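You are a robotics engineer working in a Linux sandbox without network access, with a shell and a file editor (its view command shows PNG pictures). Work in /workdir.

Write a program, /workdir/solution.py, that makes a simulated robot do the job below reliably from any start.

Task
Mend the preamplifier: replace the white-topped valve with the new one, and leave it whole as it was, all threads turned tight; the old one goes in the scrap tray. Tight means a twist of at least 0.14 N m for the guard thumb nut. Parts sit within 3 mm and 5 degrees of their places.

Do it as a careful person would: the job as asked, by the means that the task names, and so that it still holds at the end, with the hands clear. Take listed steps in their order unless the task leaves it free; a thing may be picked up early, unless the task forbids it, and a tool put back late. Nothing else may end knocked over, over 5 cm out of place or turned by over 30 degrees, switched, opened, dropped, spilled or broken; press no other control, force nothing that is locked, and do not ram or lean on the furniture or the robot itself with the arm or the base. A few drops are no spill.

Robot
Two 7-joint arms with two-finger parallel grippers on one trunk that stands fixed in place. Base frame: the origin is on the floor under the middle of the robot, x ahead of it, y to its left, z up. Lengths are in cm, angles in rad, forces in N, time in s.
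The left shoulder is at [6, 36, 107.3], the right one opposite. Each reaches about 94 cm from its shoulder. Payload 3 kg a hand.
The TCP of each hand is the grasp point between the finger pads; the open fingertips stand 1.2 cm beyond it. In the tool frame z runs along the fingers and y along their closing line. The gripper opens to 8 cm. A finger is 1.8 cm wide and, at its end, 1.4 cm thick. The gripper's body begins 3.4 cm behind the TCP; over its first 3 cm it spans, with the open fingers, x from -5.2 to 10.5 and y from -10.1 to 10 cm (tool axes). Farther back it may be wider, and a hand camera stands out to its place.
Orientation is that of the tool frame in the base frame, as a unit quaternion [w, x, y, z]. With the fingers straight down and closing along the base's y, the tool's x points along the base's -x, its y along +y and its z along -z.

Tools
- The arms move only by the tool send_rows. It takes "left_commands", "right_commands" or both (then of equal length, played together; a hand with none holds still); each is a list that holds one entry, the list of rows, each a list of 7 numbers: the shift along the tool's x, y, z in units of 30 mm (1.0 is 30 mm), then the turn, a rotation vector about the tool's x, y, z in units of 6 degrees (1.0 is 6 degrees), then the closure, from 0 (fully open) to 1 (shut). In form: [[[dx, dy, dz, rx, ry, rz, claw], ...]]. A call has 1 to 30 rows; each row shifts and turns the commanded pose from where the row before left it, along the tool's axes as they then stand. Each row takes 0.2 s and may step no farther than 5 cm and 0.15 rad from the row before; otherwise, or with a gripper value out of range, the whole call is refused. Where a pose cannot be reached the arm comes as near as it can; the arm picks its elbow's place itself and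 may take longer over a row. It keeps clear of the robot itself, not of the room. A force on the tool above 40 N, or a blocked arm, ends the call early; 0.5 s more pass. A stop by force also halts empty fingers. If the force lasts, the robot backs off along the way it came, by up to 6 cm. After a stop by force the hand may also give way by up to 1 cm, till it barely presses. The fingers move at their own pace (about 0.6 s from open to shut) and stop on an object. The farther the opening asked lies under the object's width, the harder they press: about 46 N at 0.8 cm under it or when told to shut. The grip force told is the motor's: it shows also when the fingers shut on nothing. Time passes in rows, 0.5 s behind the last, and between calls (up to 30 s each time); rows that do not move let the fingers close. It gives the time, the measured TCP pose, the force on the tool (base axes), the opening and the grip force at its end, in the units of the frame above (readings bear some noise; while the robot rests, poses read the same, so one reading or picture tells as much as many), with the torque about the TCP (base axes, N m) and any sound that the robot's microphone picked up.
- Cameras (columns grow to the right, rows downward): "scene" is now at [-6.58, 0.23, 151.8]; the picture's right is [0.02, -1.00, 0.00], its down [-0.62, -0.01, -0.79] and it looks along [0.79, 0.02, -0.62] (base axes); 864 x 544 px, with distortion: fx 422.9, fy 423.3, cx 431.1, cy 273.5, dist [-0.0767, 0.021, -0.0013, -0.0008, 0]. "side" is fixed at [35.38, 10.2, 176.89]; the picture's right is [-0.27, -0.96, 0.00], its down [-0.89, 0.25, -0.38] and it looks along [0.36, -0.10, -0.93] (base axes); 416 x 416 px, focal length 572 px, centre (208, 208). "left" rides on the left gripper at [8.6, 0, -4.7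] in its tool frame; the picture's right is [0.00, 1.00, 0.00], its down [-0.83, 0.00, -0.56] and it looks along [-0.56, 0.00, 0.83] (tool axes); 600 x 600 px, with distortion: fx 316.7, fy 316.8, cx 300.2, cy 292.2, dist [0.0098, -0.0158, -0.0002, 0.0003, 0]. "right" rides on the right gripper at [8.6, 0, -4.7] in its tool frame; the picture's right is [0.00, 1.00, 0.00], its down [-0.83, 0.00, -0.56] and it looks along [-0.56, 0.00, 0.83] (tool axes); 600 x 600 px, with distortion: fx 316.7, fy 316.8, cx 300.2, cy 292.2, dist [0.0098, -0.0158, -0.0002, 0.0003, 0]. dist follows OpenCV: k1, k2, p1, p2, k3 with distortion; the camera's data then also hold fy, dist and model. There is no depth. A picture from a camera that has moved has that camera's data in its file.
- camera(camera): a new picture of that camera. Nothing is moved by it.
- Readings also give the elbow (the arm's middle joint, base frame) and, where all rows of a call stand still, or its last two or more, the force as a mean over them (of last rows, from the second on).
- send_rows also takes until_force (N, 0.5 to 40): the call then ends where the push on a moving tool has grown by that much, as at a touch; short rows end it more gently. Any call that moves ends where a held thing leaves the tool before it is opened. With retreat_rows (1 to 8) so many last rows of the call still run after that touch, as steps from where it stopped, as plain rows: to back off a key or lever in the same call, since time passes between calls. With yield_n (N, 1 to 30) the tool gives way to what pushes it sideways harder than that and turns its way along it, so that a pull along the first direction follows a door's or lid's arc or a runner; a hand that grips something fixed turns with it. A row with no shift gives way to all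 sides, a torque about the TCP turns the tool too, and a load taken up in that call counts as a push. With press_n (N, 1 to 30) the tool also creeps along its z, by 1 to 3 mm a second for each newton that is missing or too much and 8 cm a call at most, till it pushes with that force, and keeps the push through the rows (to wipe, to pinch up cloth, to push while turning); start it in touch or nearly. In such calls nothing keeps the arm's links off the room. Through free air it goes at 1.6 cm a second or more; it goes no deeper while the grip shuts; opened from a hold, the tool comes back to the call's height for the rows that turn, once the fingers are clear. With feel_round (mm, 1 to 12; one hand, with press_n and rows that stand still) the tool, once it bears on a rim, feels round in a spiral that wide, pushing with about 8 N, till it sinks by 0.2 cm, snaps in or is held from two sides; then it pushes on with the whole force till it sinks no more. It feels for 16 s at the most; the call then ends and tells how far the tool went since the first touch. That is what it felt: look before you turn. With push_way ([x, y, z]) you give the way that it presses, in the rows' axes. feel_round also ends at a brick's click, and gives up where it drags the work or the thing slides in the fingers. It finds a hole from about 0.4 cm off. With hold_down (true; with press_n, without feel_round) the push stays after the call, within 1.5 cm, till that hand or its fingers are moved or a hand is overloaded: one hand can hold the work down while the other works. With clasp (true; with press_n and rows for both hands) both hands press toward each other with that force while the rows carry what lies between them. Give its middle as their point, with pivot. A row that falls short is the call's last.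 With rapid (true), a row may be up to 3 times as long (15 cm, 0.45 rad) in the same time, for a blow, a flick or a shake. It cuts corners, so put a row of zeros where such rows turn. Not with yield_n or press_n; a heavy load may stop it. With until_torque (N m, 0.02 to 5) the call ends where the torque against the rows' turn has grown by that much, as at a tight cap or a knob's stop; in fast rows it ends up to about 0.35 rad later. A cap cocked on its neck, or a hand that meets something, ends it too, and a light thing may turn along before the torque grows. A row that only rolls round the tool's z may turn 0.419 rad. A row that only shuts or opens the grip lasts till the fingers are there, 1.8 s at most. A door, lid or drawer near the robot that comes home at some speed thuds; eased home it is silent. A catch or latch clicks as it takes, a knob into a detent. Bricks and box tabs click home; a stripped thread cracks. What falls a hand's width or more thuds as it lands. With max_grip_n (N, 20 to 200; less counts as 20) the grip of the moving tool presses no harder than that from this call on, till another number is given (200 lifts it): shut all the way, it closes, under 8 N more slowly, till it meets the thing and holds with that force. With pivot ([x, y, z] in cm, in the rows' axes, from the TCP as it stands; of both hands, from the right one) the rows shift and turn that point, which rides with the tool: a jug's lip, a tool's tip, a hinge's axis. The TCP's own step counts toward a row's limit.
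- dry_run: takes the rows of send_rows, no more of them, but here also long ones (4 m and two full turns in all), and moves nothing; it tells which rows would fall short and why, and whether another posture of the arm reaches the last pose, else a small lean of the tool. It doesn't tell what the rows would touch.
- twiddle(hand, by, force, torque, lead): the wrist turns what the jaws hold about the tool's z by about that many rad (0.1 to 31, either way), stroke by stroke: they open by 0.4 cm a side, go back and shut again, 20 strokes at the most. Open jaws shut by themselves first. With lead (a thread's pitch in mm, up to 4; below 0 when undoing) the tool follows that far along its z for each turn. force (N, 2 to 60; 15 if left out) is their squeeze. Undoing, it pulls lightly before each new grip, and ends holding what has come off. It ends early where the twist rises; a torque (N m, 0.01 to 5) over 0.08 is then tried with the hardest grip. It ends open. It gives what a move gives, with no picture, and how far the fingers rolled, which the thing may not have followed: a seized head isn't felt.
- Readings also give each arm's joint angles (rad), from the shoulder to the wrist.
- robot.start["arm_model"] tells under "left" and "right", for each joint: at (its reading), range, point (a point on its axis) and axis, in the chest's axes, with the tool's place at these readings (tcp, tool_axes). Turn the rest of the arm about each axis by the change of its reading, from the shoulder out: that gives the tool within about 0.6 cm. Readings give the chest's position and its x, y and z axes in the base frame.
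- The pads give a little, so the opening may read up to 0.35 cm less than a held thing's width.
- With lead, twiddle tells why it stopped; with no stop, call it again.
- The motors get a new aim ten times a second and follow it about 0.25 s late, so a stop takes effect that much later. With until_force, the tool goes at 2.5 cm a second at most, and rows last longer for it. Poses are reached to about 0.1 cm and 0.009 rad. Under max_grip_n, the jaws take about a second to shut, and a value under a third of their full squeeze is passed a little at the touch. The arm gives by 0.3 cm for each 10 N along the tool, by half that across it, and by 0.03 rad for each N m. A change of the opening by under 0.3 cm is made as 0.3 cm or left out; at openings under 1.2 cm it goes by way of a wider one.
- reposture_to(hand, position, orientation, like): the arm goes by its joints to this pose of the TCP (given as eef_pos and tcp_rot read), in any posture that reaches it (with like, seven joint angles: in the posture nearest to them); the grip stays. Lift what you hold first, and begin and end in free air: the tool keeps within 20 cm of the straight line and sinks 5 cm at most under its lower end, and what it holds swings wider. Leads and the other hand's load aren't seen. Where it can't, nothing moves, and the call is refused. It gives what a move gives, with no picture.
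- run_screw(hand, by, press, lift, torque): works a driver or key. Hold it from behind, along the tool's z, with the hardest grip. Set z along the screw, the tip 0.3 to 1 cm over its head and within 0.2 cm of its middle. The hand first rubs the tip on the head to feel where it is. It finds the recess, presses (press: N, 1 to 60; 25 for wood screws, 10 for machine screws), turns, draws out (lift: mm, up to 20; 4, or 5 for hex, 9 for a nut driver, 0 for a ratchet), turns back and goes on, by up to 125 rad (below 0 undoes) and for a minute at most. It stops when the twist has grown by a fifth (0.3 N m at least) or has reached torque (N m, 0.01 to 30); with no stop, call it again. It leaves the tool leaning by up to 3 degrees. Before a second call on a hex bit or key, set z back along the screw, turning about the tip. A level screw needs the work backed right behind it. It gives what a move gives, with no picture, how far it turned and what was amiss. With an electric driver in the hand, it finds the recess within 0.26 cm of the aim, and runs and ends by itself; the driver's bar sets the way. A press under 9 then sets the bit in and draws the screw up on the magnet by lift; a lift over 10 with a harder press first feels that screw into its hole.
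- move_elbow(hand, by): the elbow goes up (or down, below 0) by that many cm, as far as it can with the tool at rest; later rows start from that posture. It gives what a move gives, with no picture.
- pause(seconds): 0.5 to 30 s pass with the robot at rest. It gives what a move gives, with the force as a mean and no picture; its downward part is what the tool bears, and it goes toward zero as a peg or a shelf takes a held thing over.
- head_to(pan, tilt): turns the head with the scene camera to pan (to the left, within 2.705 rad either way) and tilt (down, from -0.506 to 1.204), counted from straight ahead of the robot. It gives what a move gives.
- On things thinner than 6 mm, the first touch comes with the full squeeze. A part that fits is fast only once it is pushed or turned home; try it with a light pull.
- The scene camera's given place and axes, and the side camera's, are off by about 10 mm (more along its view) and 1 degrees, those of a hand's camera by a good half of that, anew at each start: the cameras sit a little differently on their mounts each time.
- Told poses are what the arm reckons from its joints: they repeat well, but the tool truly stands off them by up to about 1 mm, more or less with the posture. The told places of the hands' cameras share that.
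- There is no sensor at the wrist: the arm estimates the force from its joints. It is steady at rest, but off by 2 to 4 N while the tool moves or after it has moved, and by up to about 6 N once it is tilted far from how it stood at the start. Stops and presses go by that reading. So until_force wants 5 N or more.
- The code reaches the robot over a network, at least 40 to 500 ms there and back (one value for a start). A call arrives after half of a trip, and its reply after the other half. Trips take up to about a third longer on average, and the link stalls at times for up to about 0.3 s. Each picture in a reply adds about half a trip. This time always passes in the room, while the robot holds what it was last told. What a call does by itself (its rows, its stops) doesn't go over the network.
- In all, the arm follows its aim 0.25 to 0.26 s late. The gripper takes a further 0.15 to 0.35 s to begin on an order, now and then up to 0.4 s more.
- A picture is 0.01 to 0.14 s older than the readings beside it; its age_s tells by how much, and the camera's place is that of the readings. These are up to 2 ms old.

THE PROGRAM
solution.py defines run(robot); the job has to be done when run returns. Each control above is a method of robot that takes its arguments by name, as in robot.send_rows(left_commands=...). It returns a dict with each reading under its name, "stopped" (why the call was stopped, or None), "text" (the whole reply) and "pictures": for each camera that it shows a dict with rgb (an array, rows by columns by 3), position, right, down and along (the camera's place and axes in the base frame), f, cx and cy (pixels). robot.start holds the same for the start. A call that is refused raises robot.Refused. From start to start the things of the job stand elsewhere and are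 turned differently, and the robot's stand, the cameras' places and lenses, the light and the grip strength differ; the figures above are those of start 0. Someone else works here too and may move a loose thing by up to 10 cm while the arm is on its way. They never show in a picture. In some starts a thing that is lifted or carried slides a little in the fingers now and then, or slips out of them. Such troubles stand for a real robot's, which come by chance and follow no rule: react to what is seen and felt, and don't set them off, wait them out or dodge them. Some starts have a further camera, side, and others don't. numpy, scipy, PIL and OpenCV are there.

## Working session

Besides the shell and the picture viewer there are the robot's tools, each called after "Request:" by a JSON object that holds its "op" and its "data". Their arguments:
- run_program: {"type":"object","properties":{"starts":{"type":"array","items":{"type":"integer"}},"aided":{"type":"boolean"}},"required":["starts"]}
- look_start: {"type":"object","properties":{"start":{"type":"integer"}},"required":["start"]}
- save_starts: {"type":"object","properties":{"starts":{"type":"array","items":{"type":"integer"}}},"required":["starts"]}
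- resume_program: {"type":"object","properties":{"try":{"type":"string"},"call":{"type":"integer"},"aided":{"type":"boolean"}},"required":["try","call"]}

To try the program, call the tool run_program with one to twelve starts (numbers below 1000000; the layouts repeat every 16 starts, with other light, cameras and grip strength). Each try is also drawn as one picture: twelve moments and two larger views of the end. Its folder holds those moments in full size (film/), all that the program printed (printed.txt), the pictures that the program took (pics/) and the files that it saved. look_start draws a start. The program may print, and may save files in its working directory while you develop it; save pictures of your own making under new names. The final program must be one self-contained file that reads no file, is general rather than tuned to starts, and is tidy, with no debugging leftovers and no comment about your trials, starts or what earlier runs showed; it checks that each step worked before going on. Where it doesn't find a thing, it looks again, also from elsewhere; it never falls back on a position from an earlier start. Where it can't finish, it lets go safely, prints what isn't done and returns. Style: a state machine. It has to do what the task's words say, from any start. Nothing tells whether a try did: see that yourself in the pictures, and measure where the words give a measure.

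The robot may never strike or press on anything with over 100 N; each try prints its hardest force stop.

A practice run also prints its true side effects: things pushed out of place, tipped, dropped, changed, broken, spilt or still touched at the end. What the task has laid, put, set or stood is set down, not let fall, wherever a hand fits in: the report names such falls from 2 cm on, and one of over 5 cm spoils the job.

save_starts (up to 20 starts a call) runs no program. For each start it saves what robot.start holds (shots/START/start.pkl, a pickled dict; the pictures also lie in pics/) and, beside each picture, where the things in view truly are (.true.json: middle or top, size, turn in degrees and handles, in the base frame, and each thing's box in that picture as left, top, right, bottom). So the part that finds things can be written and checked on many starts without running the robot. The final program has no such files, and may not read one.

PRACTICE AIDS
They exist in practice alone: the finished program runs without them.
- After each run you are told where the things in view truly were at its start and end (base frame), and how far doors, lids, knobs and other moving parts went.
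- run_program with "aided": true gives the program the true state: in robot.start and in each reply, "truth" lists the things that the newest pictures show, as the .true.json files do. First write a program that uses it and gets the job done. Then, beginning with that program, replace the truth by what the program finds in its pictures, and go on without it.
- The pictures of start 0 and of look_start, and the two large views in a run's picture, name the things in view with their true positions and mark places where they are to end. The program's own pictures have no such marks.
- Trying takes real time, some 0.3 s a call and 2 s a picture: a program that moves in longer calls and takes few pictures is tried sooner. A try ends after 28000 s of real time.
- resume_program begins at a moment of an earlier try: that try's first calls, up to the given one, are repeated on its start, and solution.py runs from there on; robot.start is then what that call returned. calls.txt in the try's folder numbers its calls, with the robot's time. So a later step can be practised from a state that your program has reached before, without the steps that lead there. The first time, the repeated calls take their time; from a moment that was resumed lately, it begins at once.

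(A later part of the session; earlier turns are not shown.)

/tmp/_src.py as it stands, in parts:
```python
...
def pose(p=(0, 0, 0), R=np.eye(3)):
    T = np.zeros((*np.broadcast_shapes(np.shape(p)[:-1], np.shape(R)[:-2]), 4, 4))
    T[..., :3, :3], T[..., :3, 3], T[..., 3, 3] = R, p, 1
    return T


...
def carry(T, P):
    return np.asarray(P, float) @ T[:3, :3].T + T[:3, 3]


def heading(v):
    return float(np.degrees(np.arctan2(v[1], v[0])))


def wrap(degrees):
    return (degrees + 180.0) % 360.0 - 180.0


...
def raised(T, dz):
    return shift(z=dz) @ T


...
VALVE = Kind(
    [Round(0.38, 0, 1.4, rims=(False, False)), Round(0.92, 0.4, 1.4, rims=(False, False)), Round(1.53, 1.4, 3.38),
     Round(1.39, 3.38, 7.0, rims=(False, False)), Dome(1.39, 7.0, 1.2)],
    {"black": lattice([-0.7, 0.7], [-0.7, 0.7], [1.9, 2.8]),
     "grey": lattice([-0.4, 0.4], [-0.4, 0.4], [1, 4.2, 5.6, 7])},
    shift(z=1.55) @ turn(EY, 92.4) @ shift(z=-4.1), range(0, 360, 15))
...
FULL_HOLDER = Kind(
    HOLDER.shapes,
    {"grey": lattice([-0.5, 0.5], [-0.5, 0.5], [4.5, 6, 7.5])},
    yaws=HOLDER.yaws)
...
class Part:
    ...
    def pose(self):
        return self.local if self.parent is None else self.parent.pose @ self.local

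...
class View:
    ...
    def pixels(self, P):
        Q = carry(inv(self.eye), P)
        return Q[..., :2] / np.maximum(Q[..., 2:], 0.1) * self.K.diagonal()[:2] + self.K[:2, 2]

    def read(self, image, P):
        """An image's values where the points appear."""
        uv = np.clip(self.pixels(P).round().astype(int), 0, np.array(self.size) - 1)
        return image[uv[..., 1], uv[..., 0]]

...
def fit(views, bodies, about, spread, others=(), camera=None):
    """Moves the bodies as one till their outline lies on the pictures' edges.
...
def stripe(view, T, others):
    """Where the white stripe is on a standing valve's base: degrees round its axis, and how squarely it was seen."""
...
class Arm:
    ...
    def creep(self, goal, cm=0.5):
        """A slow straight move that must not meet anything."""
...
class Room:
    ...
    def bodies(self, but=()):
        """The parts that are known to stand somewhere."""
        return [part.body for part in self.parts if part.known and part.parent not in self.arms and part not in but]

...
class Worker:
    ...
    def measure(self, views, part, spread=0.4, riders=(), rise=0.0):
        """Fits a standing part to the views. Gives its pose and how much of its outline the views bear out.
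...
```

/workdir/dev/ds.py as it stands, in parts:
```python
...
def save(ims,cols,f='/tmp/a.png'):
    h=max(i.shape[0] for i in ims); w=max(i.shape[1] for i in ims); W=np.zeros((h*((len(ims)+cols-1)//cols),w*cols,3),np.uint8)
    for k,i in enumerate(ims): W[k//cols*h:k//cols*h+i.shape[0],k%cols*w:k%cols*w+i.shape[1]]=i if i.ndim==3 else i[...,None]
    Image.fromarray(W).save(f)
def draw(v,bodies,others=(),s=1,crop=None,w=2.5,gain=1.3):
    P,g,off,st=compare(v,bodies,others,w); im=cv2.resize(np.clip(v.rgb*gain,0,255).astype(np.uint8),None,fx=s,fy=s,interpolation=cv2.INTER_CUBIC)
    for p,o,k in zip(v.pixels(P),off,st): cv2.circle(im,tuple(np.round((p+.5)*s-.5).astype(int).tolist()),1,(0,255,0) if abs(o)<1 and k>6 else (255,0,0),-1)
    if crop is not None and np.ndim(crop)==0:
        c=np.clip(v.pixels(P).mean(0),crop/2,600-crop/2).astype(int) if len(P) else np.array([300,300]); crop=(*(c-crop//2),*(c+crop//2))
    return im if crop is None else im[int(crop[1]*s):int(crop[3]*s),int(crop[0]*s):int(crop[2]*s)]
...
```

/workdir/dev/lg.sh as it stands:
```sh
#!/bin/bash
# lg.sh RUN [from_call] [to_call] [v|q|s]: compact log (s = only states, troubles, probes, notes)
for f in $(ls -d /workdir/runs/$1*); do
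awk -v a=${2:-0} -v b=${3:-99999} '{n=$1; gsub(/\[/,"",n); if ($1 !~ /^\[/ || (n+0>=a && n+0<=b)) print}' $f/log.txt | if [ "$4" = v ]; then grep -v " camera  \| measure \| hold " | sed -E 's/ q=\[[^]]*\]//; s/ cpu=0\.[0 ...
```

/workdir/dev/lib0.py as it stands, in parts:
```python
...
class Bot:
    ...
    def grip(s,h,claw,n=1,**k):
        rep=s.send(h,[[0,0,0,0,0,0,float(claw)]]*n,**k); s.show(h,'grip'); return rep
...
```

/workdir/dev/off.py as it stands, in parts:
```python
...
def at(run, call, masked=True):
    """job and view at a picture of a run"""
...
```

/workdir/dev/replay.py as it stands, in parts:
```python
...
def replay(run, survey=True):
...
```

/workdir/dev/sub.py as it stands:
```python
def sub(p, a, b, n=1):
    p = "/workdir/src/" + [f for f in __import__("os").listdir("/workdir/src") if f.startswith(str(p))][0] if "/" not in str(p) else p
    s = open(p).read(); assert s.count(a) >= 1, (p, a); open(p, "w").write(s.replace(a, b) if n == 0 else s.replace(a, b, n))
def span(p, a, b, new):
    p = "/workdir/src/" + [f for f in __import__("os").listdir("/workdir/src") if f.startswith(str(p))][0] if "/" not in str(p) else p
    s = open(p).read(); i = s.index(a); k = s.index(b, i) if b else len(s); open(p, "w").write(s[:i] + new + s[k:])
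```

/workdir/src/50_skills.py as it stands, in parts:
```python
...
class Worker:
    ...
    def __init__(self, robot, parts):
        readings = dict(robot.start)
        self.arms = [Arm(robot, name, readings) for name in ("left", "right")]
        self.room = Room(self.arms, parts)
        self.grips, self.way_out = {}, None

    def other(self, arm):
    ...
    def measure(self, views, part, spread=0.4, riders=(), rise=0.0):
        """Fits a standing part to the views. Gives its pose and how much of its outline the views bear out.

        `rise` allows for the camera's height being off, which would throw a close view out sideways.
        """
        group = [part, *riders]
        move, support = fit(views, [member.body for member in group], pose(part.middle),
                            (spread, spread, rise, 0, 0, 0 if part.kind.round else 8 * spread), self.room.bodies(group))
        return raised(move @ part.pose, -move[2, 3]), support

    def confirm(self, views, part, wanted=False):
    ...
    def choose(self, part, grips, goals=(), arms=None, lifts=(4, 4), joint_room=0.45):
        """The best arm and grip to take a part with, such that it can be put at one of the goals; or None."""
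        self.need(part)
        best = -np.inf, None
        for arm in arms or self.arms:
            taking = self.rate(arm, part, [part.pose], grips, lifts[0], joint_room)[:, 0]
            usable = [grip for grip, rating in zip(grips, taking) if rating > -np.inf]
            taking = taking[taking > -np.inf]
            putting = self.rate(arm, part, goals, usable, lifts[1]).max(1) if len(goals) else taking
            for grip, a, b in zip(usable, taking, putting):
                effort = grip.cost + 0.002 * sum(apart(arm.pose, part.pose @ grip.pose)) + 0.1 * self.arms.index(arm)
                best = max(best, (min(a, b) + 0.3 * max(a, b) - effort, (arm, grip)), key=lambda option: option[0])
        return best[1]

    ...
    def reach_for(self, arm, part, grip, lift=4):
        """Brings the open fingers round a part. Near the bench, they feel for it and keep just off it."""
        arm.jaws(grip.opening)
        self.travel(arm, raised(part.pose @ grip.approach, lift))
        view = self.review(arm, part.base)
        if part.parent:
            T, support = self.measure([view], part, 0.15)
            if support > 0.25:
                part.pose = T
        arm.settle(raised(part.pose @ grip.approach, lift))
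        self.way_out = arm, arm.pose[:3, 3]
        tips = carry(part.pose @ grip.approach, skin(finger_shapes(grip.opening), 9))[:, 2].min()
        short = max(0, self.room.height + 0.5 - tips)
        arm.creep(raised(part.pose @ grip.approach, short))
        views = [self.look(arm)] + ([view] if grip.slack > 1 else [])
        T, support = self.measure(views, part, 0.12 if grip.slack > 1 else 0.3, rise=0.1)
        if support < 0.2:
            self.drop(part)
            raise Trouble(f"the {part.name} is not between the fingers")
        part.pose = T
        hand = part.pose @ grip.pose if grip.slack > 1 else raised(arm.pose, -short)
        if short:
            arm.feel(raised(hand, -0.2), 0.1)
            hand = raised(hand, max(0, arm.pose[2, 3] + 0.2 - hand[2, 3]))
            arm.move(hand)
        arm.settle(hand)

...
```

```bash
cd /workdir && cat > /tmp/h8.py <<'EOF'
exec(open("/workdir/dev/off.py").read())
ims=[]
for run,call in (("053_start156",176),("053_start156",178),("053_start156",181),("053_start156",184),("053_start156",189),("053_start156",191)):
    j,arm,v=at(run,call,masked=False)
    T,s=j.measure([v],j.new,0.1) if j.new.parent is j.holder else (j.new.pose,0)
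    a,f=stripe(v,T,[])
    print(call,s,T[:3,3],heading(T[:3,0]),a and wrap(a+heading(T[:3,0])-180),f, heading(-arm.pose[:3,0]))
    c=v.pixels(carry(T,(0,0,3.5))).astype(int)
    im=draw(v,[(VALVE.shapes,T)],[],4,(c[0]-70,c[1]-70,c[0]+70,c[1]+70),gain=1.8)
    ims.append(im)
save(ims,3,"/tmp/h8.png")
EOF
OMP_NUM_THREADS=1 python /tmp/h8.py; grep -h "  stripe True ERR" runs/*/log.txt | sed 's/.*yaw //; s/ tilt.*//' | tr '\n' ' '
```

```text
176 0.7266947031021118 [77.22 23.7  80.52] -58.433571039124566 -160.35549790807488 0.9077275385001842 -134.82170858990708
178 0.6365967988967896 [77.2  23.76 80.52] -58.47091090115793 -158.6797653281029 0.9996103980228147 -160.30273591184434
181 0.6433054804801941 [77.36 23.78 80.52] -159.3643127442453 -161.05694072568707 0.6194727399138563 -109.69742171700562
184 0.5960292816162109 [77.34 23.8  80.52] -162.13250695678028 -162.46446724045606 0.6469085394312288 -112.0156752423266
189 0 [77.31 23.74 84.54] -162.42907873100842 -164.4951726093469 0.590246155047227 -112.42910034826548
191 0 [76.16  9.86 87.88] 0.15836769334131348 4.567828406866596 0.6991450022630382 50.158636631998036
-151.5/119.0 -156.6/114.0 -156.8/114.0 -156.7/114.0 41.2/114.0 -43.4/-134.0 -150.6/120.0 -154.5/116.0 -145.0/125.0 -152.2/118.0 -150.4/119.0 -145.0/125.0 -140.1/129.0 -156.2/116.0 -159.0/112.0 -148.8/121.0 -155.4/116.0 -153.7/116.0 -125.7/143.0 -153.2/117.0 -151.9/118.0 169.8/79.0 107.9/17.0 -177.1/94.0 -147.9/122.0 -155.4/115.0 -157.1/113.0 -156.8/113.0 -146.4/124.0 -168.4/103.0 -164.9/106.0 -152.7/117.0 -127.0/143.0 -91.2/179.0 -142.8/127.0 24.3/-67.0 -141.1/128.0 -146.1/123.0 -155.2/116.0 -129.3/140.0 -149.1/121.0 -155.4/115.0 85.4/-5.0 -144.3/125.0 -157.8/113.0 -169.6/103.0 -165.2/105.0 -155.9/114.0 
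```

View /tmp/h8.png

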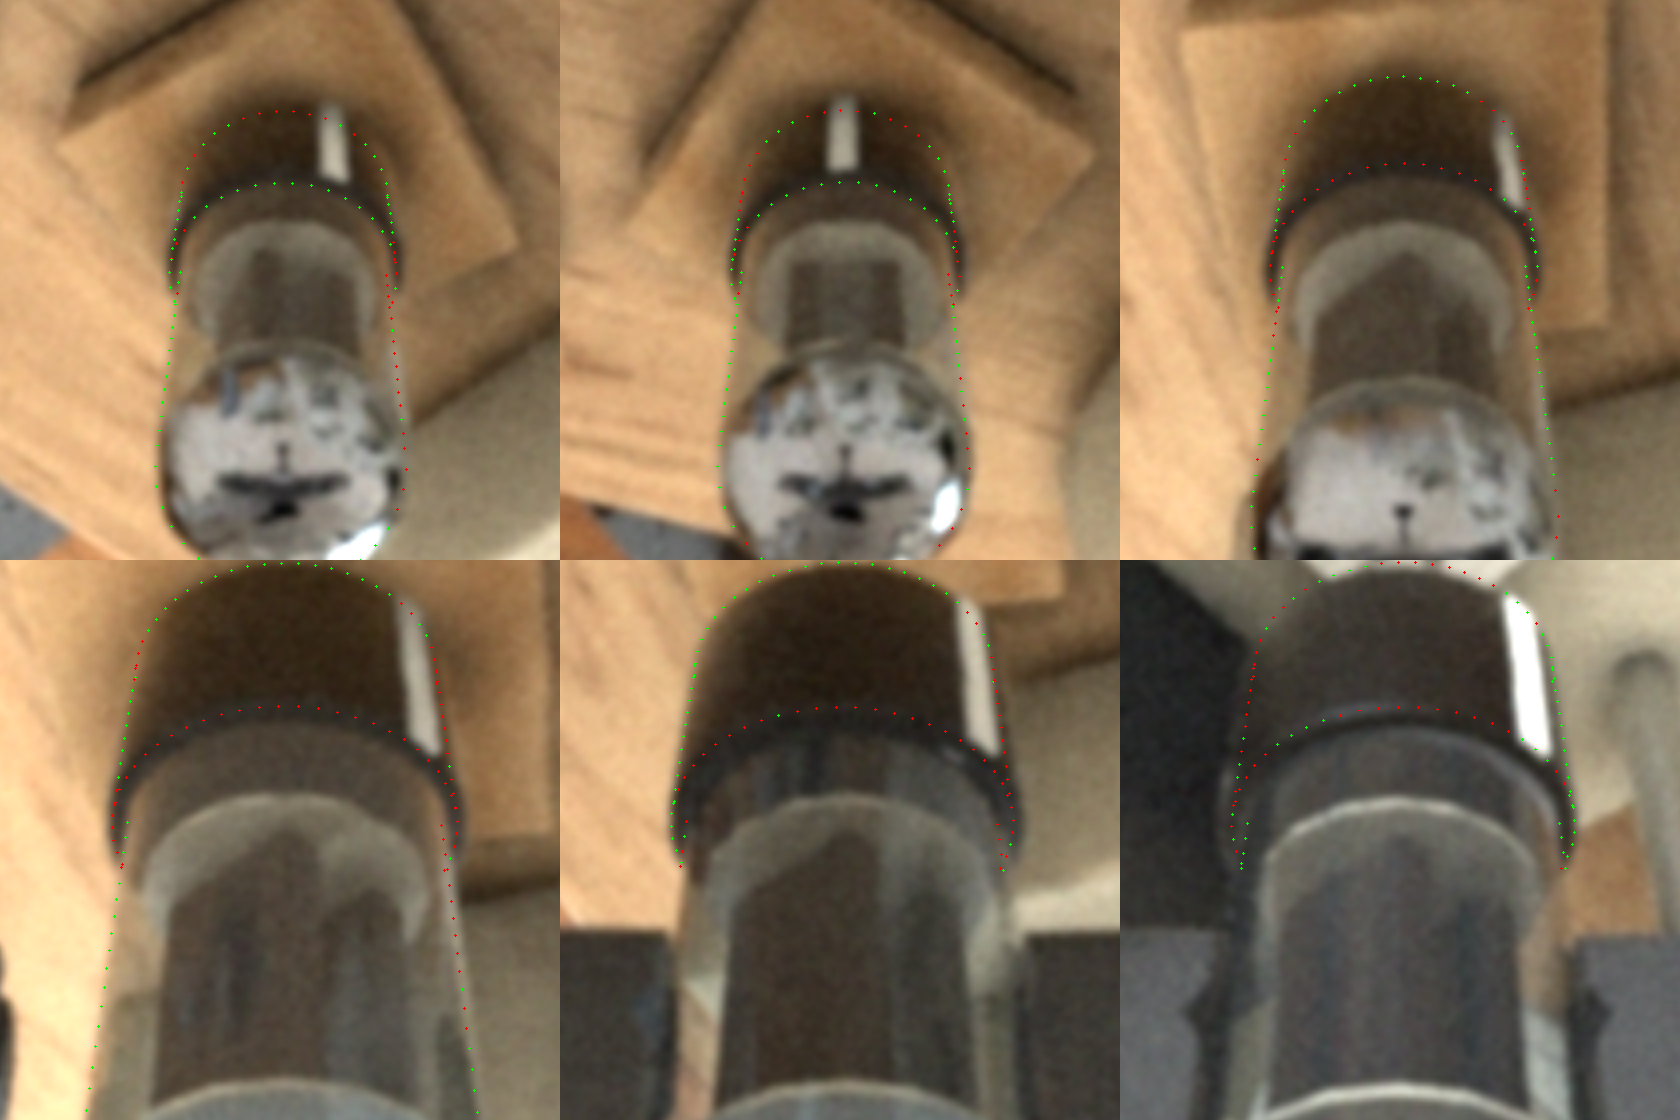

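```bash
cd /workdir && python - <<'EOF'
exec(open("dev/sub.py").read())
sub(50,'''        `rise` allows for the camera's height being off, which would throw a close view out sideways.
        """
        group = [part, *riders]
        move, support = fit(views, [member.body for member in group], pose(part.middle),
                            (spread, spread, rise, 0, 0, 0 if part.kind.round else 8 * spread), self.room.bodies(group))
''','''        `rise` allows for the camera's height being off, which would throw a close view out sideways.
        A full holder keeps its yaw, since that of the valve in it is known more exactly from the stripe.
        """
        group, yaw = [part, *riders], 0 if part.kind.round or part.kind is FULL_HOLDER else 8 * spread
        move, support = fit(views, [member.body for member in group], pose(part.middle),
                            (spread, spread, rise, 0, 0, yaw), self.room.bodies(group))
''')
sub(50,'''        self.grips, self.way_out = {}, None
''','''        self.grips, self.snagged, self.way_out = {}, [], None
''')
sub(50,'''                best = max(best, (min(a, b) + 0.3 * max(a, b) - effort, (arm, grip)), key=lambda option: option[0])
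''','''                effort += 0.4 * sum(grip is snagged for snagged in self.snagged)
                best = max(best, (min(a, b) + 0.3 * max(a, b) - effort, (arm, grip)), key=lambda option: option[0])
''')
sub(50,'''        arm.creep(raised(part.pose @ grip.approach, short))
''','''        try:
            arm.creep(raised(part.pose @ grip.approach, short))
        except Trouble:
            self.snagged.append(grip)
            raise
''')
EOF
grep -n "FULL_HOLDER" src/*.py; for s in 150 151 155; do echo == $s; ./dev/lg.sh 053_start$s 0 999 | grep -v "measure \(holder\|scrap\|shield\|guard\|left\|right\|new\|old\)\|hold \|choose" | awk '{ if ($3=="measure") { match($0,/d=\[[^]]*\]/); s=substr($0,RSTART+3,RLENGTH-4); split(s,a," "); if (a[1]*a[1]+a[2]*a[2]>0.04) print } else print }' | cut -c1-150 | tail -62; done
```

```text
src/15_parts.py:78:FULL_HOLDER = Kind(
src/50_skills.py:190:        group, yaw = [part, *riders], 0 if part.kind.round or part.kind is FULL_HOLDER else 8 * spread
src/60_job.py:159:        self.holder.kind = FULL_HOLDER if self.riders(self.holder) else HOLDER
src/60_job.py:326:        self.holder.kind = FULL_HOLDER
== 150
[0 0s] STATE SURVEY
[5 6s] found amp [71.17 10.3 79.25]
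[19 31s] calibrated n=9 amp [71.04 10.01 79.9 ] 0.14 fix [-0.63 -0.2 0.08] [-0.67 0.35 -0.21] 
[34 58s] calibrated n=7 amp [70.97 10.03 79.96] -0.11 fix [ 0.19 0.1 -0.83] [ 0.53 -0.55 -0.32] 
[34 58s] calibrated n=7 amp [70.97 10.04 79.93] -0.10 fix [ 0.18 0.08 -0.8 ] [ 0.53 -0.53 -0.34] 
[34 58s] calibrated n=9 amp [71.04 10.01 79.93] 0.18 fix [-0.64 -0.18 0.04] [-0.67 0.38 -0.24] 
[34 58s] seek scrap tray True TRAY [ 83.78 -18.52 79.93] 
[34 58s] seek holder True HOLDER [72.99 26.33 79.93] 
[34 58s] seek new valve True VALVE [67.89 21.63 81.65] 
[34 58s] STATE STAND_VALVE
[50 100s] let go new valve [67.28 35.12 81.63] [67.28 35.12 81.65]
[52 103s] STATE STAND_VALVE
[69 159s] vantage holder [-3.33 10.67 -1. ]
[77 174s] felt round [0.19, 0.17, -1.03]
[77 174s] sink new valve True off=[ 0.28 0.14 -0.13] yaw=0.10
[78 174s] let go new valve [73.29 26.5 80.4 ] [73.01 26.36 80.53]
[81 178s] STATE UNDO_NUTS
[100 413s] let go left nut [69.38 35.13 79.95] [69.38 35.13 79.93]
[118 619s] let go right nut [71.37 -6.85 80.09] [71.37 -6.85 79.93]
[120 622s] STATE LIFT_PLATE
[134 654s] let go guard plate [73.47 43.22 79.95] [73.47 43.22 79.93]
[136 657s] STATE LIFT_SHIELD
[143 671s] NOTE heard: pop
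[149 685s] let go shield [ 69.35 -12.84 79.94] [ 69.35 -12.84 79.93]
[151 688s] STATE SCRAP_VALVE
[160 704s] NOTE heard: pop
[176 743s] let go old valve [ 80.77 -22. 84.99] None
[178 747s] STATE SCRAP_VALVE
[180 750s] tray filled True
[180 750s] STATE FIT_VALVE
[187 761s] stripe? cam yaw 0 None
[189 765s] stripe? cam yaw 75 None
[191 771s] stripe? cam yaw -75 None
[193 774s] stripe? cam yaw -135 -147.3 facing 0.96
[195 777s] stripe? cam yaw -157 -145.3 facing 1.00
[195 777s] stripe True 
[210 807s] sink new valve True off=[ 0.01 -0.02 0.14] yaw=-0.20
[211 810s] NOTE heard: snap
[211 810s] let go new valve [71.05 9.98 84.55] [70.99 9.96 84.53]
[213 814s] STATE FIT_SHIELD
[232 852s] felt round [0.08, 0.0, -1.47]
[232 852s] sink shield True off=[ 0.02 -0.06 0.07] yaw=-0.50
[234 856s] NOTE heard: snap
[234 856s] let go shield [71.04 9.93 84.31] [70.95 9.96 84.38]
[236 860s] STATE FIT_PLATE
[256 914s] felt round [-0.37, -0.1, -0.02]
[256 914s] sink guard plate True off=[-0.35 -0.12 -0.06] yaw=2.73
[256 914s] let go guard plate [70.62 9.98 93.29] [70.97 10.1 93.35]
[258 918s] STATE TIGHTEN_NUTS
[272 943s] measure preamplifier sup=0.62 d=[-0.53 -0.1 0. ] 
[278 955s] felt round [0.14, -0.1, -0.62]
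[278 955s] sink right nut True off=[ 0.12 -0.1 -0.03] yaw=0.22
[285 1126s] proves_tight True
[300 1153s] measure preamplifier sup=0.67 d=[ 0.03 -0.24 0. ] 
[305 1160s] sink left nut True off=[-0.08 0.04 -0.05] yaw=-0.26
[312 1319s] proves_tight True
[313 1321s] STATE INSPECT
[317 1330s] inspect sup=0.79 move=[ 0.03 0.02 -0.02]
[317 1330s] inspect sup=0.92 move=[ 0.01 0.1 -0.02]
[317 1330s] inspect sup=0.86 move=[ 0.03 -0.01 -0.03]
== 151
[59 116s] STATE UNDO_NUTS
[62 121s] measure preamplifier sup=0.73 d=[ 0.12 -0.4 0. ] 
[76 318s] let go left nut [66.38 33.86 80.09] [66.38 33.86 80.02]
[95 554s] let go right nut [64.45 -8.07 80.09] [64.45 -8.07 80.02]
[97 557s] STATE LIFT_PLATE
[108 579s] SLIDE guard plate sup=0.81 move=[0.01 0. 0.58] belief 
[110 584s] let go guard plate [68.46 41.82 80.05] [68.46 41.82 80.02]
[112 586s] STATE LIFT_SHIELD
[119 600s] NOTE heard: pop
[121 602s] SLIDE shield sup=0.73 move=[0. 0. 0.91] belief 
[123 608s] SLIDE shield sup=0.69 move=[0. 0. 0.57] belief 
[125 612s] let go shield [70.38 -4.15 80.11] [70.38 -4.15 80.02]
[127 615s] STATE SCRAP_VALVE
[135 628s] NOTE heard: pop
[152 669s] let go old valve [ 72.14 -26.5 84.38] None
[154 672s] STATE SCRAP_VALVE
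[156 675s] tray filled True
[156 675s] STATE FIT_VALVE
[163 686s] stripe? cam yaw -0 None
[165 689s] stripe? cam yaw 75 None
[167 695s] measure preamplifier sup=0.77 d=[-0.1 0.21 0. ] 
[167 695s] stripe? cam yaw -75 None
[169 698s] stripe? cam yaw -135 162.4 facing 0.46
[171 702s] stripe? cam yaw 163 167.8 facing 1.00
[171 702s] stripe True 
[187 756s] sink new valve True off=[ 0.03 -0.1 0.14] yaw=-0.13
[188 759s] NOTE heard: snap
[188 759s] let go new valve [66.03 9.94 84.62] [66.01 10.09 84.62]
[190 762s] STATE FIT_SHIELD
[205 794s] sink shield True off=[ 0.02 -0.06 0.08] yaw=-0.01
[207 798s] NOTE heard: snap
[207 798s] let go shield [66. 10. 84.42] [65.99 10.1 84.47]
[209 802s] STATE FIT_PLATE
[224 828s] let go guard plate [68.37 41.94 80.03] [68.37 41.94 80.02]
[226 831s] TROUBLE FIT_PLATE: the guard plate had to be laid down anew
[226 831s] STATE FIT_PLATE
[239 854s] SLIDE guard plate sup=0.79 move=[-0. 0. 0.32] belief 
[246 865s] felt round [-0.11, -0.1, -2.09]
[246 865s] sink guard plate True off=[-0. -0.08 0.01] yaw=0.50
[246 865s] let go guard plate [66.03 10.06 93.45] [66.03 10.13 93.44]
[248 868s] STATE TIGHTEN_NUTS
[266 898s] sink right nut True off=[-0.01 -0.03 0.1 ] yaw=0.07
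[273 1064s] proves_tight True
[278 1074s] NOT CONFIRMED left nut
[278 1074s] seek left nut True NUT [70.59 40.57 80.02] 
[278 1074s] TROUBLE TIGHTEN_NUTS: not where it was: the left nut
[278 1074s] STATE TIGHTEN_NUTS
[293 1099s] let go left nut [66.38 39.91 80.01] [66.38 39.91 80.02]
[295 1102s] TROUBLE TIGHTEN_NUTS: the left nut had to be laid down anew
[295 1102s] STATE TIGHTEN_NUTS
[304 1113s] NOTE stopped in row 10: the held thing left the tool
[304 1113s] TROUBLE TIGHTEN_NUTS: the left arm was stopped: stopped in row 10 (left hand): the held thing left the tool; the commanded pose is now the
[310 1122s] look_below left nut -> None []
[310 1122s] seek left nut True NUT [66.39 39.91 80.02] 
[314 1130s] seek left nut True NUT [66.41 39.91 80.02] 
[314 1130s] STATE TIGHTEN_NUTS
[331 1156s] sink left nut True off=[-0.05 -0.04 -0.01] yaw=0.13
[338 1313s] proves_tight True
[339 1314s] STATE INSPECT
[343 1323s] inspect sup=0.86 move=[ 0.04 0.07 -0.02]
[343 1323s] inspect sup=0.96 move=[-0.08 0. -0. ]
[343 1323s] inspect sup=0.90 move=[-0.04 -0.04 -0.02]
== 155
[49 97s] vantage holder [ 0. 0. -1.]
[50 97s] measure preamplifier sup=0.47 d=[-0.16 0.22 0. ] 
[52 101s] NOTE the left forearm leant on something, up to 5 N stopped in row 8: TOUCH
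[54 103s] SLIDE new valve sup=0.84 move=[-0.26 0. -0. ] belief 
[55 108s] felt round [-0.01, 0.17, -1.02]
[55 108s] sink new valve True off=[ 0.08 0.18 -0.51] yaw=-0.32
[56 108s] let go new valve [65.86 31.99 80.26] [65.78 31.81 80.77]
[59 111s] STATE UNDO_NUTS
[62 118s] measure preamplifier sup=0.75 d=[ 0.29 -0.25 0. ] 
[77 332s] let go left nut [59.25 41. 80.23] [59.25 41. 80.17]
[93 548s] NOTE heard: thud stopped in row 6: the held thing left the tool
[93 548s] TROUBLE UNDO_NUTS: the left arm was stopped: stopped in row 6 (left hand): the held thing left the tool; the commanded pose is now the measu
[98 556s] seat right nut [ 0. -5.6 14.4] 0.27
[98 556s] seat right nut [ 0. -5.6 14.9] 0.21
[98 556s] seat right nut [ 0. -5.6 15.5] 0.15
[103 566s] look_below right nut -> None []
[103 566s] seek right nut True NUT [63.22 0.09 80.17] 
[109 581s] seek right nut True NUT [63.23 0.16 80.17] 
[109 581s] STATE UNDO_NUTS
[109 581s] STATE LIFT_PLATE
[123 611s] let go guard plate [61.28 48.91 80.22] [61.28 48.91 80.17]
[125 614s] STATE LIFT_SHIELD
[132 626s] NOTE heard: pop
[139 643s] let go shield [59.31 -5.04 80.23] [59.31 -5.04 80.17]
[141 646s] STATE SCRAP_VALVE
[149 660s] NOTE heard: pop
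[160 684s] SLIDE old valve sup=0.54 move=[-0.23 0. -0.16] belief 
[166 699s] let go old valve [ 65.29 -23.23 84.4 ] None
[168 703s] STATE SCRAP_VALVE
[170 707s] tray filled True
[170 707s] STATE FIT_VALVE
[181 721s] stripe? cam yaw -0 None
[183 725s] stripe? cam yaw 75 None
[185 731s] stripe? cam yaw -75 None
[187 734s] stripe? cam yaw -135 -172.9 facing 0.65
[189 737s] stripe? cam yaw -173 -170.5 facing 1.00
[189 737s] stripe True 
[202 774s] SLIDE new valve sup=0.81 move=[-0. 0. -0.26] belief 
[204 778s] sink new valve True off=[-0.02 -0.03 0.34] yaw=0.20
[205 780s] NOTE heard: snap
[205 780s] let go new valve [61.04 15.07 84.97] [61. 15.17 84.77]
[207 784s] STATE FIT_SHIELD
[229 833s] felt round [-0.12, -0.09, -1.95]
[233 842s] felt round [-0.2, -0.22, -1.47]
[233 842s] sink shield True off=[ 0.04 -0.02 0.1 ] yaw=-0.25
[235 846s] NOTE heard: snap
[235 846s] let go shield [61.29 15.24 84.44] [61.03 15.08 84.62]
[237 850s] STATE FIT_PLATE
[252 882s] SLIDE guard plate sup=0.80 move=[0. 0. 0.28] belief 
[254 888s] sink guard plate True off=[ 0.05 -0. 0.02] yaw=-0.06
[254 888s] let go guard plate [60.99 15.17 93.61] [60.94 15.17 93.59]
[256 891s] STATE TIGHTEN_NUTS
[274 920s] sink right nut True off=[-0.01 0. -0.02] yaw=0.24
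[281 1081s] proves_tight True
[296 1104s] measure preamplifier sup=0.65 d=[-0.25 -0.04 -0. ] 
[298 1108s] sink left nut True off=[ 0. -0.04 -0.01] yaw=-0.20
[305 1278s] proves_tight True
[306 1279s] STATE INSPECT
[310 1286s] measure preamplifier sup=0.76 d=[-0.24 0.11 -0. ] 
[310 1286s] inspect sup=0.85 move=[-0.06 0.02 0.01]
[310 1286s] inspect sup=0.91 move=[-0.02 -0.03 0.03]
[310 1286s] inspect sup=0.91 move=[ 0.02 -0.01 0.04]
```

```bash
cd /workdir; ls; cat dev/build.sh; wc -l src/*.py; grep -n "snagged" src/*.py
```

```text
__pycache__
dev
pics
runs
shots
solution.py
src
start0
summ.py
#!/bin/bash
# build.sh [dev]: concatenates src into solution.py; with "dev" appends the logging hooks
cd /workdir; cat src/*.py > solution.py
if [ "$1" = dev ]; then sed "s/@INJECT@/$(cat dev/inject.txt)/" dev/hooks.py >> solution.py; fi
python -m py_compile solution.py
    21 src/00_head.py
   238 src/10_geometry.py
   148 src/15_parts.py
   263 src/20_vision.py
   238 src/30_arm.py
   313 src/40_room.py
   675 src/50_skills.py
   590 src/60_job.py
  2486 total
src/50_skills.py:90:        self.grips, self.snagged, self.way_out = {}, [], None
src/50_skills.py:405:                effort += 0.4 * sum(grip is snagged for snagged in self.snagged)
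src/50_skills.py:458:            self.snagged.append(grip)
```

```bash
cd /workdir; cat dev/off.py; cat /tmp/h6.py; cat /tmp/rp.py; cat dev/replay.py
```

```text
"""offline harness: exec sources + hooks' restore with a fake robot"""
import glob, pickle, os, sys
_src = "".join(open(f).read() for f in sorted(glob.glob("/workdir/src/*.py")))
exec(compile(_src, "/tmp/_src.py", "exec")); open("/tmp/_src.py", "w").write(_src)
np.set_printoptions(suppress=True, precision=2, linewidth=200)
KINDS = {**{k: v for k, v in globals().items() if isinstance(v, Kind)}, **{f"PROPPED{i}_{n}": k for i, ks in enumerate(PROPPED.values()) for n, k in enumerate(ks)}}
GRIPS_ = lambda: {f"{k}": v for k, v in globals().items() if isinstance(v, Grip)}
_h = open("/workdir/dev/hooks.py").read()
exec(_h[_h.index("def restore("):_h.index("def run(robot)")])
class Fake:
    class Refused(Exception): pass
    def __init__(s, n): s.start = pickle.load(open(f"/workdir/shots/{n % 16}/start.pkl", "rb"))
def load(path, n=None):
    n = int(path.split("start")[1].split("/")[0]) if n is None else n
    j = restore(Fake(n), pickle.load(open(path, "rb")))
    for a in j.arms: put(a, a.home, a.home_joints)
    return j
def put(a, T, q):
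    x, y, z, w = Rotation.from_matrix(T[:3, :3]).as_quat()
    a.readings.update({f"{a.name}_eef_pos": T[:3, 3], f"{a.name}_tcp_rot": [w, x, y, z], f"{a.name}_joint angles": q})
def why(j, arm, poses, gap, lift, spare=()):
    poses = np.array(poses)
    d = np.linalg.norm(poses[:, :3, 3] - 21 * poses[:, :3, 2] - arm.shoulder, axis=1)
    hand, fingers = j.room.clearance(arm, poses, gap, spare=spare)
    up = j.room.clearance(arm, raised(poses, lift), gap, spare=spare)[0]
    room, fore = arm.reach(poses, lift)
    print(np.column_stack([d, hand, fingers, up, room, j.room.forearm_room(arm, fore)]))
def top(j, out="/tmp/top.png", extra=()):
    im = np.full((900, 1500, 3), 255, np.uint8); f = lambda P: np.stack([750 - P[:, 1] * 10, 900 - (P[:, 0] - 35) * 10], 1).astype(int)
    for u, v in f(j.room.wood): cv2.circle(im, (u, v), 2, (200, 220, 235), -1)
    cv2.rectangle(im, *f(j.room.corners).tolist(), (0, 0, 0))
    for (u, v), z in sorted(zip(f(j.room.clutter).tolist(), j.room.clutter[:, 2]), key=lambda t: -t[1]): cv2.circle(im, (u, v), 2, (int(min(255, (z - 80) * 8)), 0, int(max(0, 255 - (z - 80) * 8))), -1)
    for p in [p for p in j.room.parts if p.placed]:
        for u, v in f(carry(p.pose, p.kind.skin)): cv2.circle(im, (u, v), 1, (0, 150, 0), -1)
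    for P in extra:
        for u, v in f(P): cv2.circle(im, (u, v), 1, (255, 160, 0), -1)
    cv2.imwrite(out, im)
def at(run, call, masked=True):
    """job and view at a picture of a run"""
    path = glob.glob(f"/workdir/runs/{run}*/view_{call:04d}.pkl")[0]; d = pickle.load(open(path, "rb")); j = load(path)
    j.arms[0].readings.update(d["readings"]); arm = j.arms[d["arm"] == "right"]
    v = View({**d["pic"], "rgb": cv2.imdecode(d["pic"]["rgb"], 1)}, arm.camera, arm.pose, arm.gap)
    v.masks.append(j.other(arm).body)
    if masked: v.masks += [p.body for p in j.room.parts if p.parent in j.arms]
    if j.room.corners is not None: v.sort_colours(j.room.wood, j.room.bodies())
    return j, arm, v
def calls(run): return sorted(int(f[-8:-4]) for f in glob.glob(f"/workdir/runs/{run}*/view_*.pkl"))
exec(open("/workdir/dev/ds.py").read())
def logged(run, call):
    """job at the last state dump up to a call, arms as the log has them"""
    import re
    d = glob.glob(f"/workdir/runs/{run}*")[0]
    f = max((f for f in glob.glob(d + "/state_*") + glob.glob(d + "/view_*") if int(f[-8:-4]) <= call), key=lambda f: (int(f[-8:-4]), "state" in f)); j = load(f)
    for l in open(d + "/log.txt"):
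        m = re.match(r"\[(\d+) \d+s\]     ([lr]) .* p=\[(.*?)\].* gap=(\S+) q=\[(.*?)\]", l)
        if m and int(m[1]) <= call:
            a = j.arms[m[2] == "r"]; q = np.array(m[5].split(), float); T = a.chain.forward(q[None])[0][0]; T[:3, 3] = np.array(m[3].split(), float)
            put(a, T, q); a.readings[f"{a.name}_finger_gap"] = float(m[4])
    return j
exec(open("/workdir/dev/off.py").read())
for run,call in (("052_start139",51),("052_start143",68),("052_start147",52),("052_start140",226),("052_start138",38)):
    j,arm,v=at(run,call)
    print(run, j.confirm([v],j.holder,True), j.confirm([v],j.amp,True), j.confirm([v],j.amp))
j=logged("052_start140",224); print(j.vantage(j.arms[0],j.amp)[:3,3]-j.arms[0].pose[:3,3])
j=logged("052_start147",50); print(j.vantage(j.arms[0],j.holder)[:3,3]-j.arms[0].pose[:3,3])
exec(open("/workdir/dev/replay.py").read())
import time
print(without_specks(np.zeros((0,3)), 80).shape)
print(without_specks(np.random.rand(5,3), 80).shape)
for r in ("046_start125","046_start135"):
    t=time.time()
    j,pic=replay(r)
    C=j.room.clutter
    print(r, len(C), C.min(0), C.max(0), time.time()-t)
    for p in j.room.parts: print(p.name, p.middle, p.lost)
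"""replays the survey of a clean run from its pictures: j, pic = replay(RUN)"""
exec(open("/workdir/dev/off.py").read())
import json
def replay(run, survey=True):
    d = glob.glob(f"/workdir/runs/{run}*")[0]; n = int(d.split("start")[1]); j = Job(Fake(n))
    files = [f for f in sorted(glob.glob(d + "/pics/*.png")) if not os.path.basename(f).startswith("000")]
    def pic(f, gap=8.0):
        f = f if "/" in f else f"{d}/pics/{f}.png"
        p = json.load(open(f[:-4] + ".json")); p["rgb"] = cv2.imread(f)[..., ::-1]; arm = j.arms["right" in os.path.basename(f)]
        put(arm, frame(*(p[k] for k in ("position", "right", "down", "along"))) @ inv(MOUNT), arm.home_joints); arm.readings[f"{arm.name}_finger_gap"] = gap
        return View(p, arm.camera, arm.pose, gap)
    def picture(arm):
        f = files.pop(0); assert arm.name in os.path.basename(f), f
        return pic(f)
    def travel(s, arm, goal, alone=True): o = s.other(arm); put(o, o.home, o.home_joints)
    Arm.picture, Worker.travel = picture, travel
    _chart = Room.chart; j.charts = []
    def chart(s, *a): j.charts.append(a); _chart(s, *a)
    Room.chart = chart
    if survey: j.survey()
    Room.chart = _chart
    for a in j.arms: put(a, a.home, a.home_joints)
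    return j, pic
```

```bash
cd /workdir; export OMP_NUM_THREADS=1; ./dev/build.sh; tail -20 solution.py; awk 'length>120' solution.py | wc -l; python -m pyflakes solution.py 2>&1 | head; sed -n 385,480p src/50_skills.py; grep -n "def measure" -A32 src/50_skills.py
```

```text
            self.back_out()
        return State.INSPECT

    def inspect(self):
        """Looks at the finished guard from two sides: each of its parts has to sit as low as it did."""
        arm = self.nearest_arm(self.amp.middle)
        views = list(filter(None, [self.gaze(arm, carry(self.amp.pose, (0, 0, 13)), yaw, 17, 20) for yaw in (-25, 25)]))
        for view in views[-1:]:
            self.review(arm, self.amp, view)
        for part in (self.plate, *self.nuts) if views else ():
            move, support = fit(views, [part.body], part.pose, (0.1, 0.1, 0.3, 0, 0, 0), self.room.bodies([part]))
            if support < 0.3 or move[2, 3] > 0.35:
                self.fast.discard(part)
                print(f"The {part.name} does not look seated.")
                return State.TIGHTEN_NUTS
        return State.DONE


def run(robot):
    Job(robot).run()
0
python3.13: No module named pyflakes
            ease = self.room.ease(arm, hands, opening, lift, [part, self.other(arm)], joint_room)
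            rating[rows] = ease.reshape(len(rows), -1)
        return rating

    def suit(self, part, poses, ways):
        """How easily a part could be taken in the best of the ways (an arm and its grips) at each of the poses."""
        ratings = [self.rate(arm, part, poses, [grip], 4)[0] - grip.cost for arm, grips in ways for grip in grips]
        return np.max(ratings, 0)

    def choose(self, part, grips, goals=(), arms=None, lifts=(4, 4), joint_room=0.45):
        """The best arm and grip to take a part with, such that it can be put at one of the goals; or None."""
        self.need(part)
        best = -np.inf, None
        for arm in arms or self.arms:
            taking = self.rate(arm, part, [part.pose], grips, lifts[0], joint_room)[:, 0]
            usable = [grip for grip, rating in zip(grips, taking) if rating > -np.inf]
            taking = taking[taking > -np.inf]
            putting = self.rate(arm, part, goals, usable, lifts[1]).max(1) if len(goals) else taking
            for grip, a, b in zip(usable, taking, putting):
                effort = grip.cost + 0.002 * sum(apart(arm.pose, part.pose @ grip.pose)) + 0.1 * self.arms.index(arm)
                effort += 0.4 * sum(grip is snagged for snagged in self.snagged)
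                best = max(best, (min(a, b) + 0.3 * max(a, b) - effort, (arm, grip)), key=lambda option: option[0])
        return best[1]

    def roomiest(self, arm, part, pinches):
        """Searches the families for the grips that keep farthest from what lies round a part."""
        dice, grips = self.room.dice, []
        for pinch in pinches:
            tried = dice.uniform(pinch.low, pinch.high, (2400, 8))
            tried[:, 0] = dice.choice(pinch.yaws, len(tried))
            for scatter in np.geomspace(0.2, 0.015, 10):
                found = pinch.grips(tried)
                merit, hand = self.rate_pinches(arm, part, found)
                best = np.argsort(-merit)[:30]
                if scatter < 0.1 and merit[best[-1]] > 0.35:
                    break
                varied = np.repeat(tried[best], 12, 0)
                scattered = dice.normal(varied, scatter * (pinch.high - pinch.low))
                varied[:, 1:] = np.clip(scattered, pinch.low, pinch.high)[:, 1:]
                tried = np.vstack([tried[best], varied])
            grips += [found[k] for k in best if hand[k] > 0.4]
        return grips + [grip._replace(cost=grip.cost - 0.5, slack=1.8, askew=np.eye(4)) for grip in grips]

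    def rate_pinches(self, arm, part, grips):
        """For grips of one width: a rating that goes by their tightest spot, and the room of the hand's body."""
        hands = part.pose @ np.array([grip.approach for grip in grips])
        free = lambda poses: self.room.clearance(arm, poses, grips[0].opening, spare=[part, *self.arms])
        hand, fingers = np.minimum(free(hands), free(raised(hands, 3)))
        hand = np.minimum(hand, gaps([(HAND, np.eye(4))], hands, carry(part.pose, part.kind.skin))[0] + 0.2)
        tightest = np.minimum(hand - 0.4, fingers)
        comfort = 0.05 * np.minimum(hand, 2.5) - [0.15 * grip.cost for grip in grips]
        merit = np.minimum(tightest, 0.4) + comfort * np.clip(tightest / 0.2, 0.2, 1)
        best = np.argsort(-merit)[:600]
        room, forearms = arm.reach(hands[best], 3)
        merit[best] += 5 * ((room > 0.15) & (self.room.forearm_room(arm, forearms) > 0.5))
        return merit - 5, hand

    def reach_for(self, arm, part, grip, lift=4):
        """Brings the open fingers round a part. Near the bench, they feel for it and keep just off it."""
        arm.jaws(grip.opening)
        self.travel(arm, raised(part.pose @ grip.approach, lift))
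        view = self.review(arm, part.base)
        if part.parent:
            T, support = self.measure([view], part, 0.15)
            if support > 0.25:
                part.pose = T
        arm.settle(raised(part.pose @ grip.approach, lift))
        self.way_out = arm, arm.pose[:3, 3]
        tips = carry(part.pose @ grip.approach, skin(finger_shapes(grip.opening), 9))[:, 2].min()
        short = max(0, self.room.height + 0.5 - tips)
        try:
            arm.creep(raised(part.pose @ grip.approach, short))
        except Trouble:
            self.snagged.append(grip)
            raise
        views = [self.look(arm)] + ([view] if grip.slack > 1 else [])
        T, support = self.measure(views, part, 0.12 if grip.slack > 1 else 0.3, rise=0.1)
        if support < 0.2:
            self.drop(part)
            raise Trouble(f"the {part.name} is not between the fingers")
        part.pose = T
        hand = part.pose @ grip.pose if grip.slack > 1 else raised(arm.pose, -short)
        if short:
            arm.feel(raised(hand, -0.2), 0.1)
            hand = raised(hand, max(0, arm.pose[2, 3] + 0.2 - hand[2, 3]))
            arm.move(hand)
        arm.settle(hand)

    def close_on(self, arm, part, grip):
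        """Shuts the fingers, which square the part up between them."""
        arm.jaws(0)
        if abs(arm.gap - grip.width) > 0.45:
            gap = arm.gap
            arm.jaws(grip.opening)
            raise Trouble(f"the fingers shut to {gap:.1f} cm, which is not the {part.name}")
        off = inv(arm.pose) @ part.pose @ grip.pose
184:    def measure(self, views, part, spread=0.4, riders=(), rise=0.0):
185-        """Fits a standing part to the views. Gives its pose and how much of its outline the views bear out.
186-
187-        `rise` allows for the camera's height being off, which would throw a close view out sideways.
188-        A full holder keeps its yaw, since that of the valve in it is known more exactly from the stripe.
189-        """
190-        group, yaw = [part, *riders], 0 if part.kind.round or part.kind is FULL_HOLDER else 8 * spread
191-        move, support = fit(views, [member.body for member in group], pose(part.middle),
192-                            (spread, spread, rise, 0, 0, yaw), self.room.bodies(group))
193-        return raised(move @ part.pose, -move[2, 3]), support
194-
195-    def confirm(self, views, part, wanted=False):
196-        """Whether a part is still where it was; None if the views can't tell.
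197-
198-        Where it looks large, its outline counts for more than its colour.
199-        """
200-        riders = self.riders(part)
201-        others = self.room.bodies([part, *riders])
202-        alike = resemblance(views, part.kind, part.pose, others, [rider.body for rider in riders])
203-        shown = max(view.shows(carry(part.pose, part.kind.skin)).mean() for view in views)
204-        if alike is None and not (wanted and shown > 0.22):
205-            return None
206-        T, support = self.measure(views, part, riders=riders)
207-        large = part.kind is AMP or np.linalg.norm(views[0].eye[:3, 3] - part.middle) < 17
208-        if support * max(0.8 if alike is None else alike, 0.6 if large else 0.25) ** 0.5 > 0.3:
209-            part.pose = T
210-            return True
211-        return None if not wanted and alike > 0.35 else False
212-
213-    def seek(self, views, part, radius=None, least=0.47):
214-        """Searches the views for a part, within `radius` of where it was or wherever the bench is free.
215-
216-        One that has fallen may lie on another part, have toppled or be propped up on something.
```

```bash
cd /workdir; export OMP_NUM_THREADS=1; time python /tmp/h6.py; time python /tmp/rp.py
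```

```text
052_start139 None True True
052_start143 None True True
052_start147 True True True
052_start140 None True None
052_start138 True None None
[0. 0. 0.]
[-6.4   0.11 -1.  ]
(0, 3)
(0, 3)
046_start125 10280 [ 69.88 -61.41  81.49] [179.62  82.45 135.04] 9.126980781555176
preamplifier [71.49 15.85 84.29] False
scrap tray [ 73.61 -19.98  81.08] False
holder [75.62 31.62 81.88] False
new valve [68.91 39.44 81.45] False
old valve [71.15 14.96 88.23] False
shield [71.15 14.96 92.98] False
guard plate [71.15 14.96 93.8 ] False
left nut [71.15 20.56 95.13] False
right nut [71.14  9.36 95.13] False
046_start135 10700 [ 65.22 -66.39  81.6 ] [109.42  74.22 127.53] 9.045225858688354
preamplifier [66.49 10.81 84.41] False
scrap tray [ 74.76 -22.45  81.2 ] False
holder [63.68 23.37 82.  ] False
new valve [65.84 -6.78 81.56] False
old valve [66.14  9.93 88.35] False
shield [66.14  9.93 93.1 ] False
guard plate [66.14  9.93 93.92] False
left nut [66.14 15.53 95.25] False
right nut [66.15  4.33 95.25] False
real	0m1.479s
user	0m1.386s
sys	0m0.088s

real	0m18.785s
user	0m18.111s
sys	0m0.785s
```

```bash
cd /workdir; export OMP_NUM_THREADS=1; cat > /tmp/h7.py <<'E'
exec(open("/workdir/dev/replay.py").read())
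j,pic=replay("046_start135")
print(j.snagged)
import inspect
g=[v for k,v in globals().items() if k.endswith("GRIPS") or k.endswith("_grips")]
print([k for k in globals() if "GRIP" in k.upper()])
E
python /tmp/h7.py; grep -n "choose(" src/*.py; grep -n "open(\|pickle\|import " solution.py; md5sum solution.py; cp solution.py dev/solution_054.py
```

```text
[]
['Grip', 'NUT_GRIPS', 'PLATE_GRIPS', 'SHIELD_GRIPS', 'VALVE_GRIPS', 'GRIPS_']
src/50_skills.py:394:    def choose(self, part, grips, goals=(), arms=None, lifts=(4, 4), joint_room=0.45):
src/50_skills.py:497:        choice = self.choose(part, grips, goals, arms, lifts)
src/60_job.py:470:        choice = self.choose(nut, NUT_GRIPS, joint_room=1.5)
7:import itertools
8:from collections import Counter
9:from contextlib import suppress
10:from enum import Enum
11:from functools import reduce
12:from typing import NamedTuple
14:import cv2
15:import numpy as np
16:from scipy.ndimage import binary_opening, map_coordinates
17:from scipy.sparse import coo_matrix
18:from scipy.sparse.csgraph import connected_components
19:from scipy.spatial import KDTree
20:from scipy.spatial.transform import Rotation
251ea97206a76f3a20c052a901b9ab24  solution.py
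```

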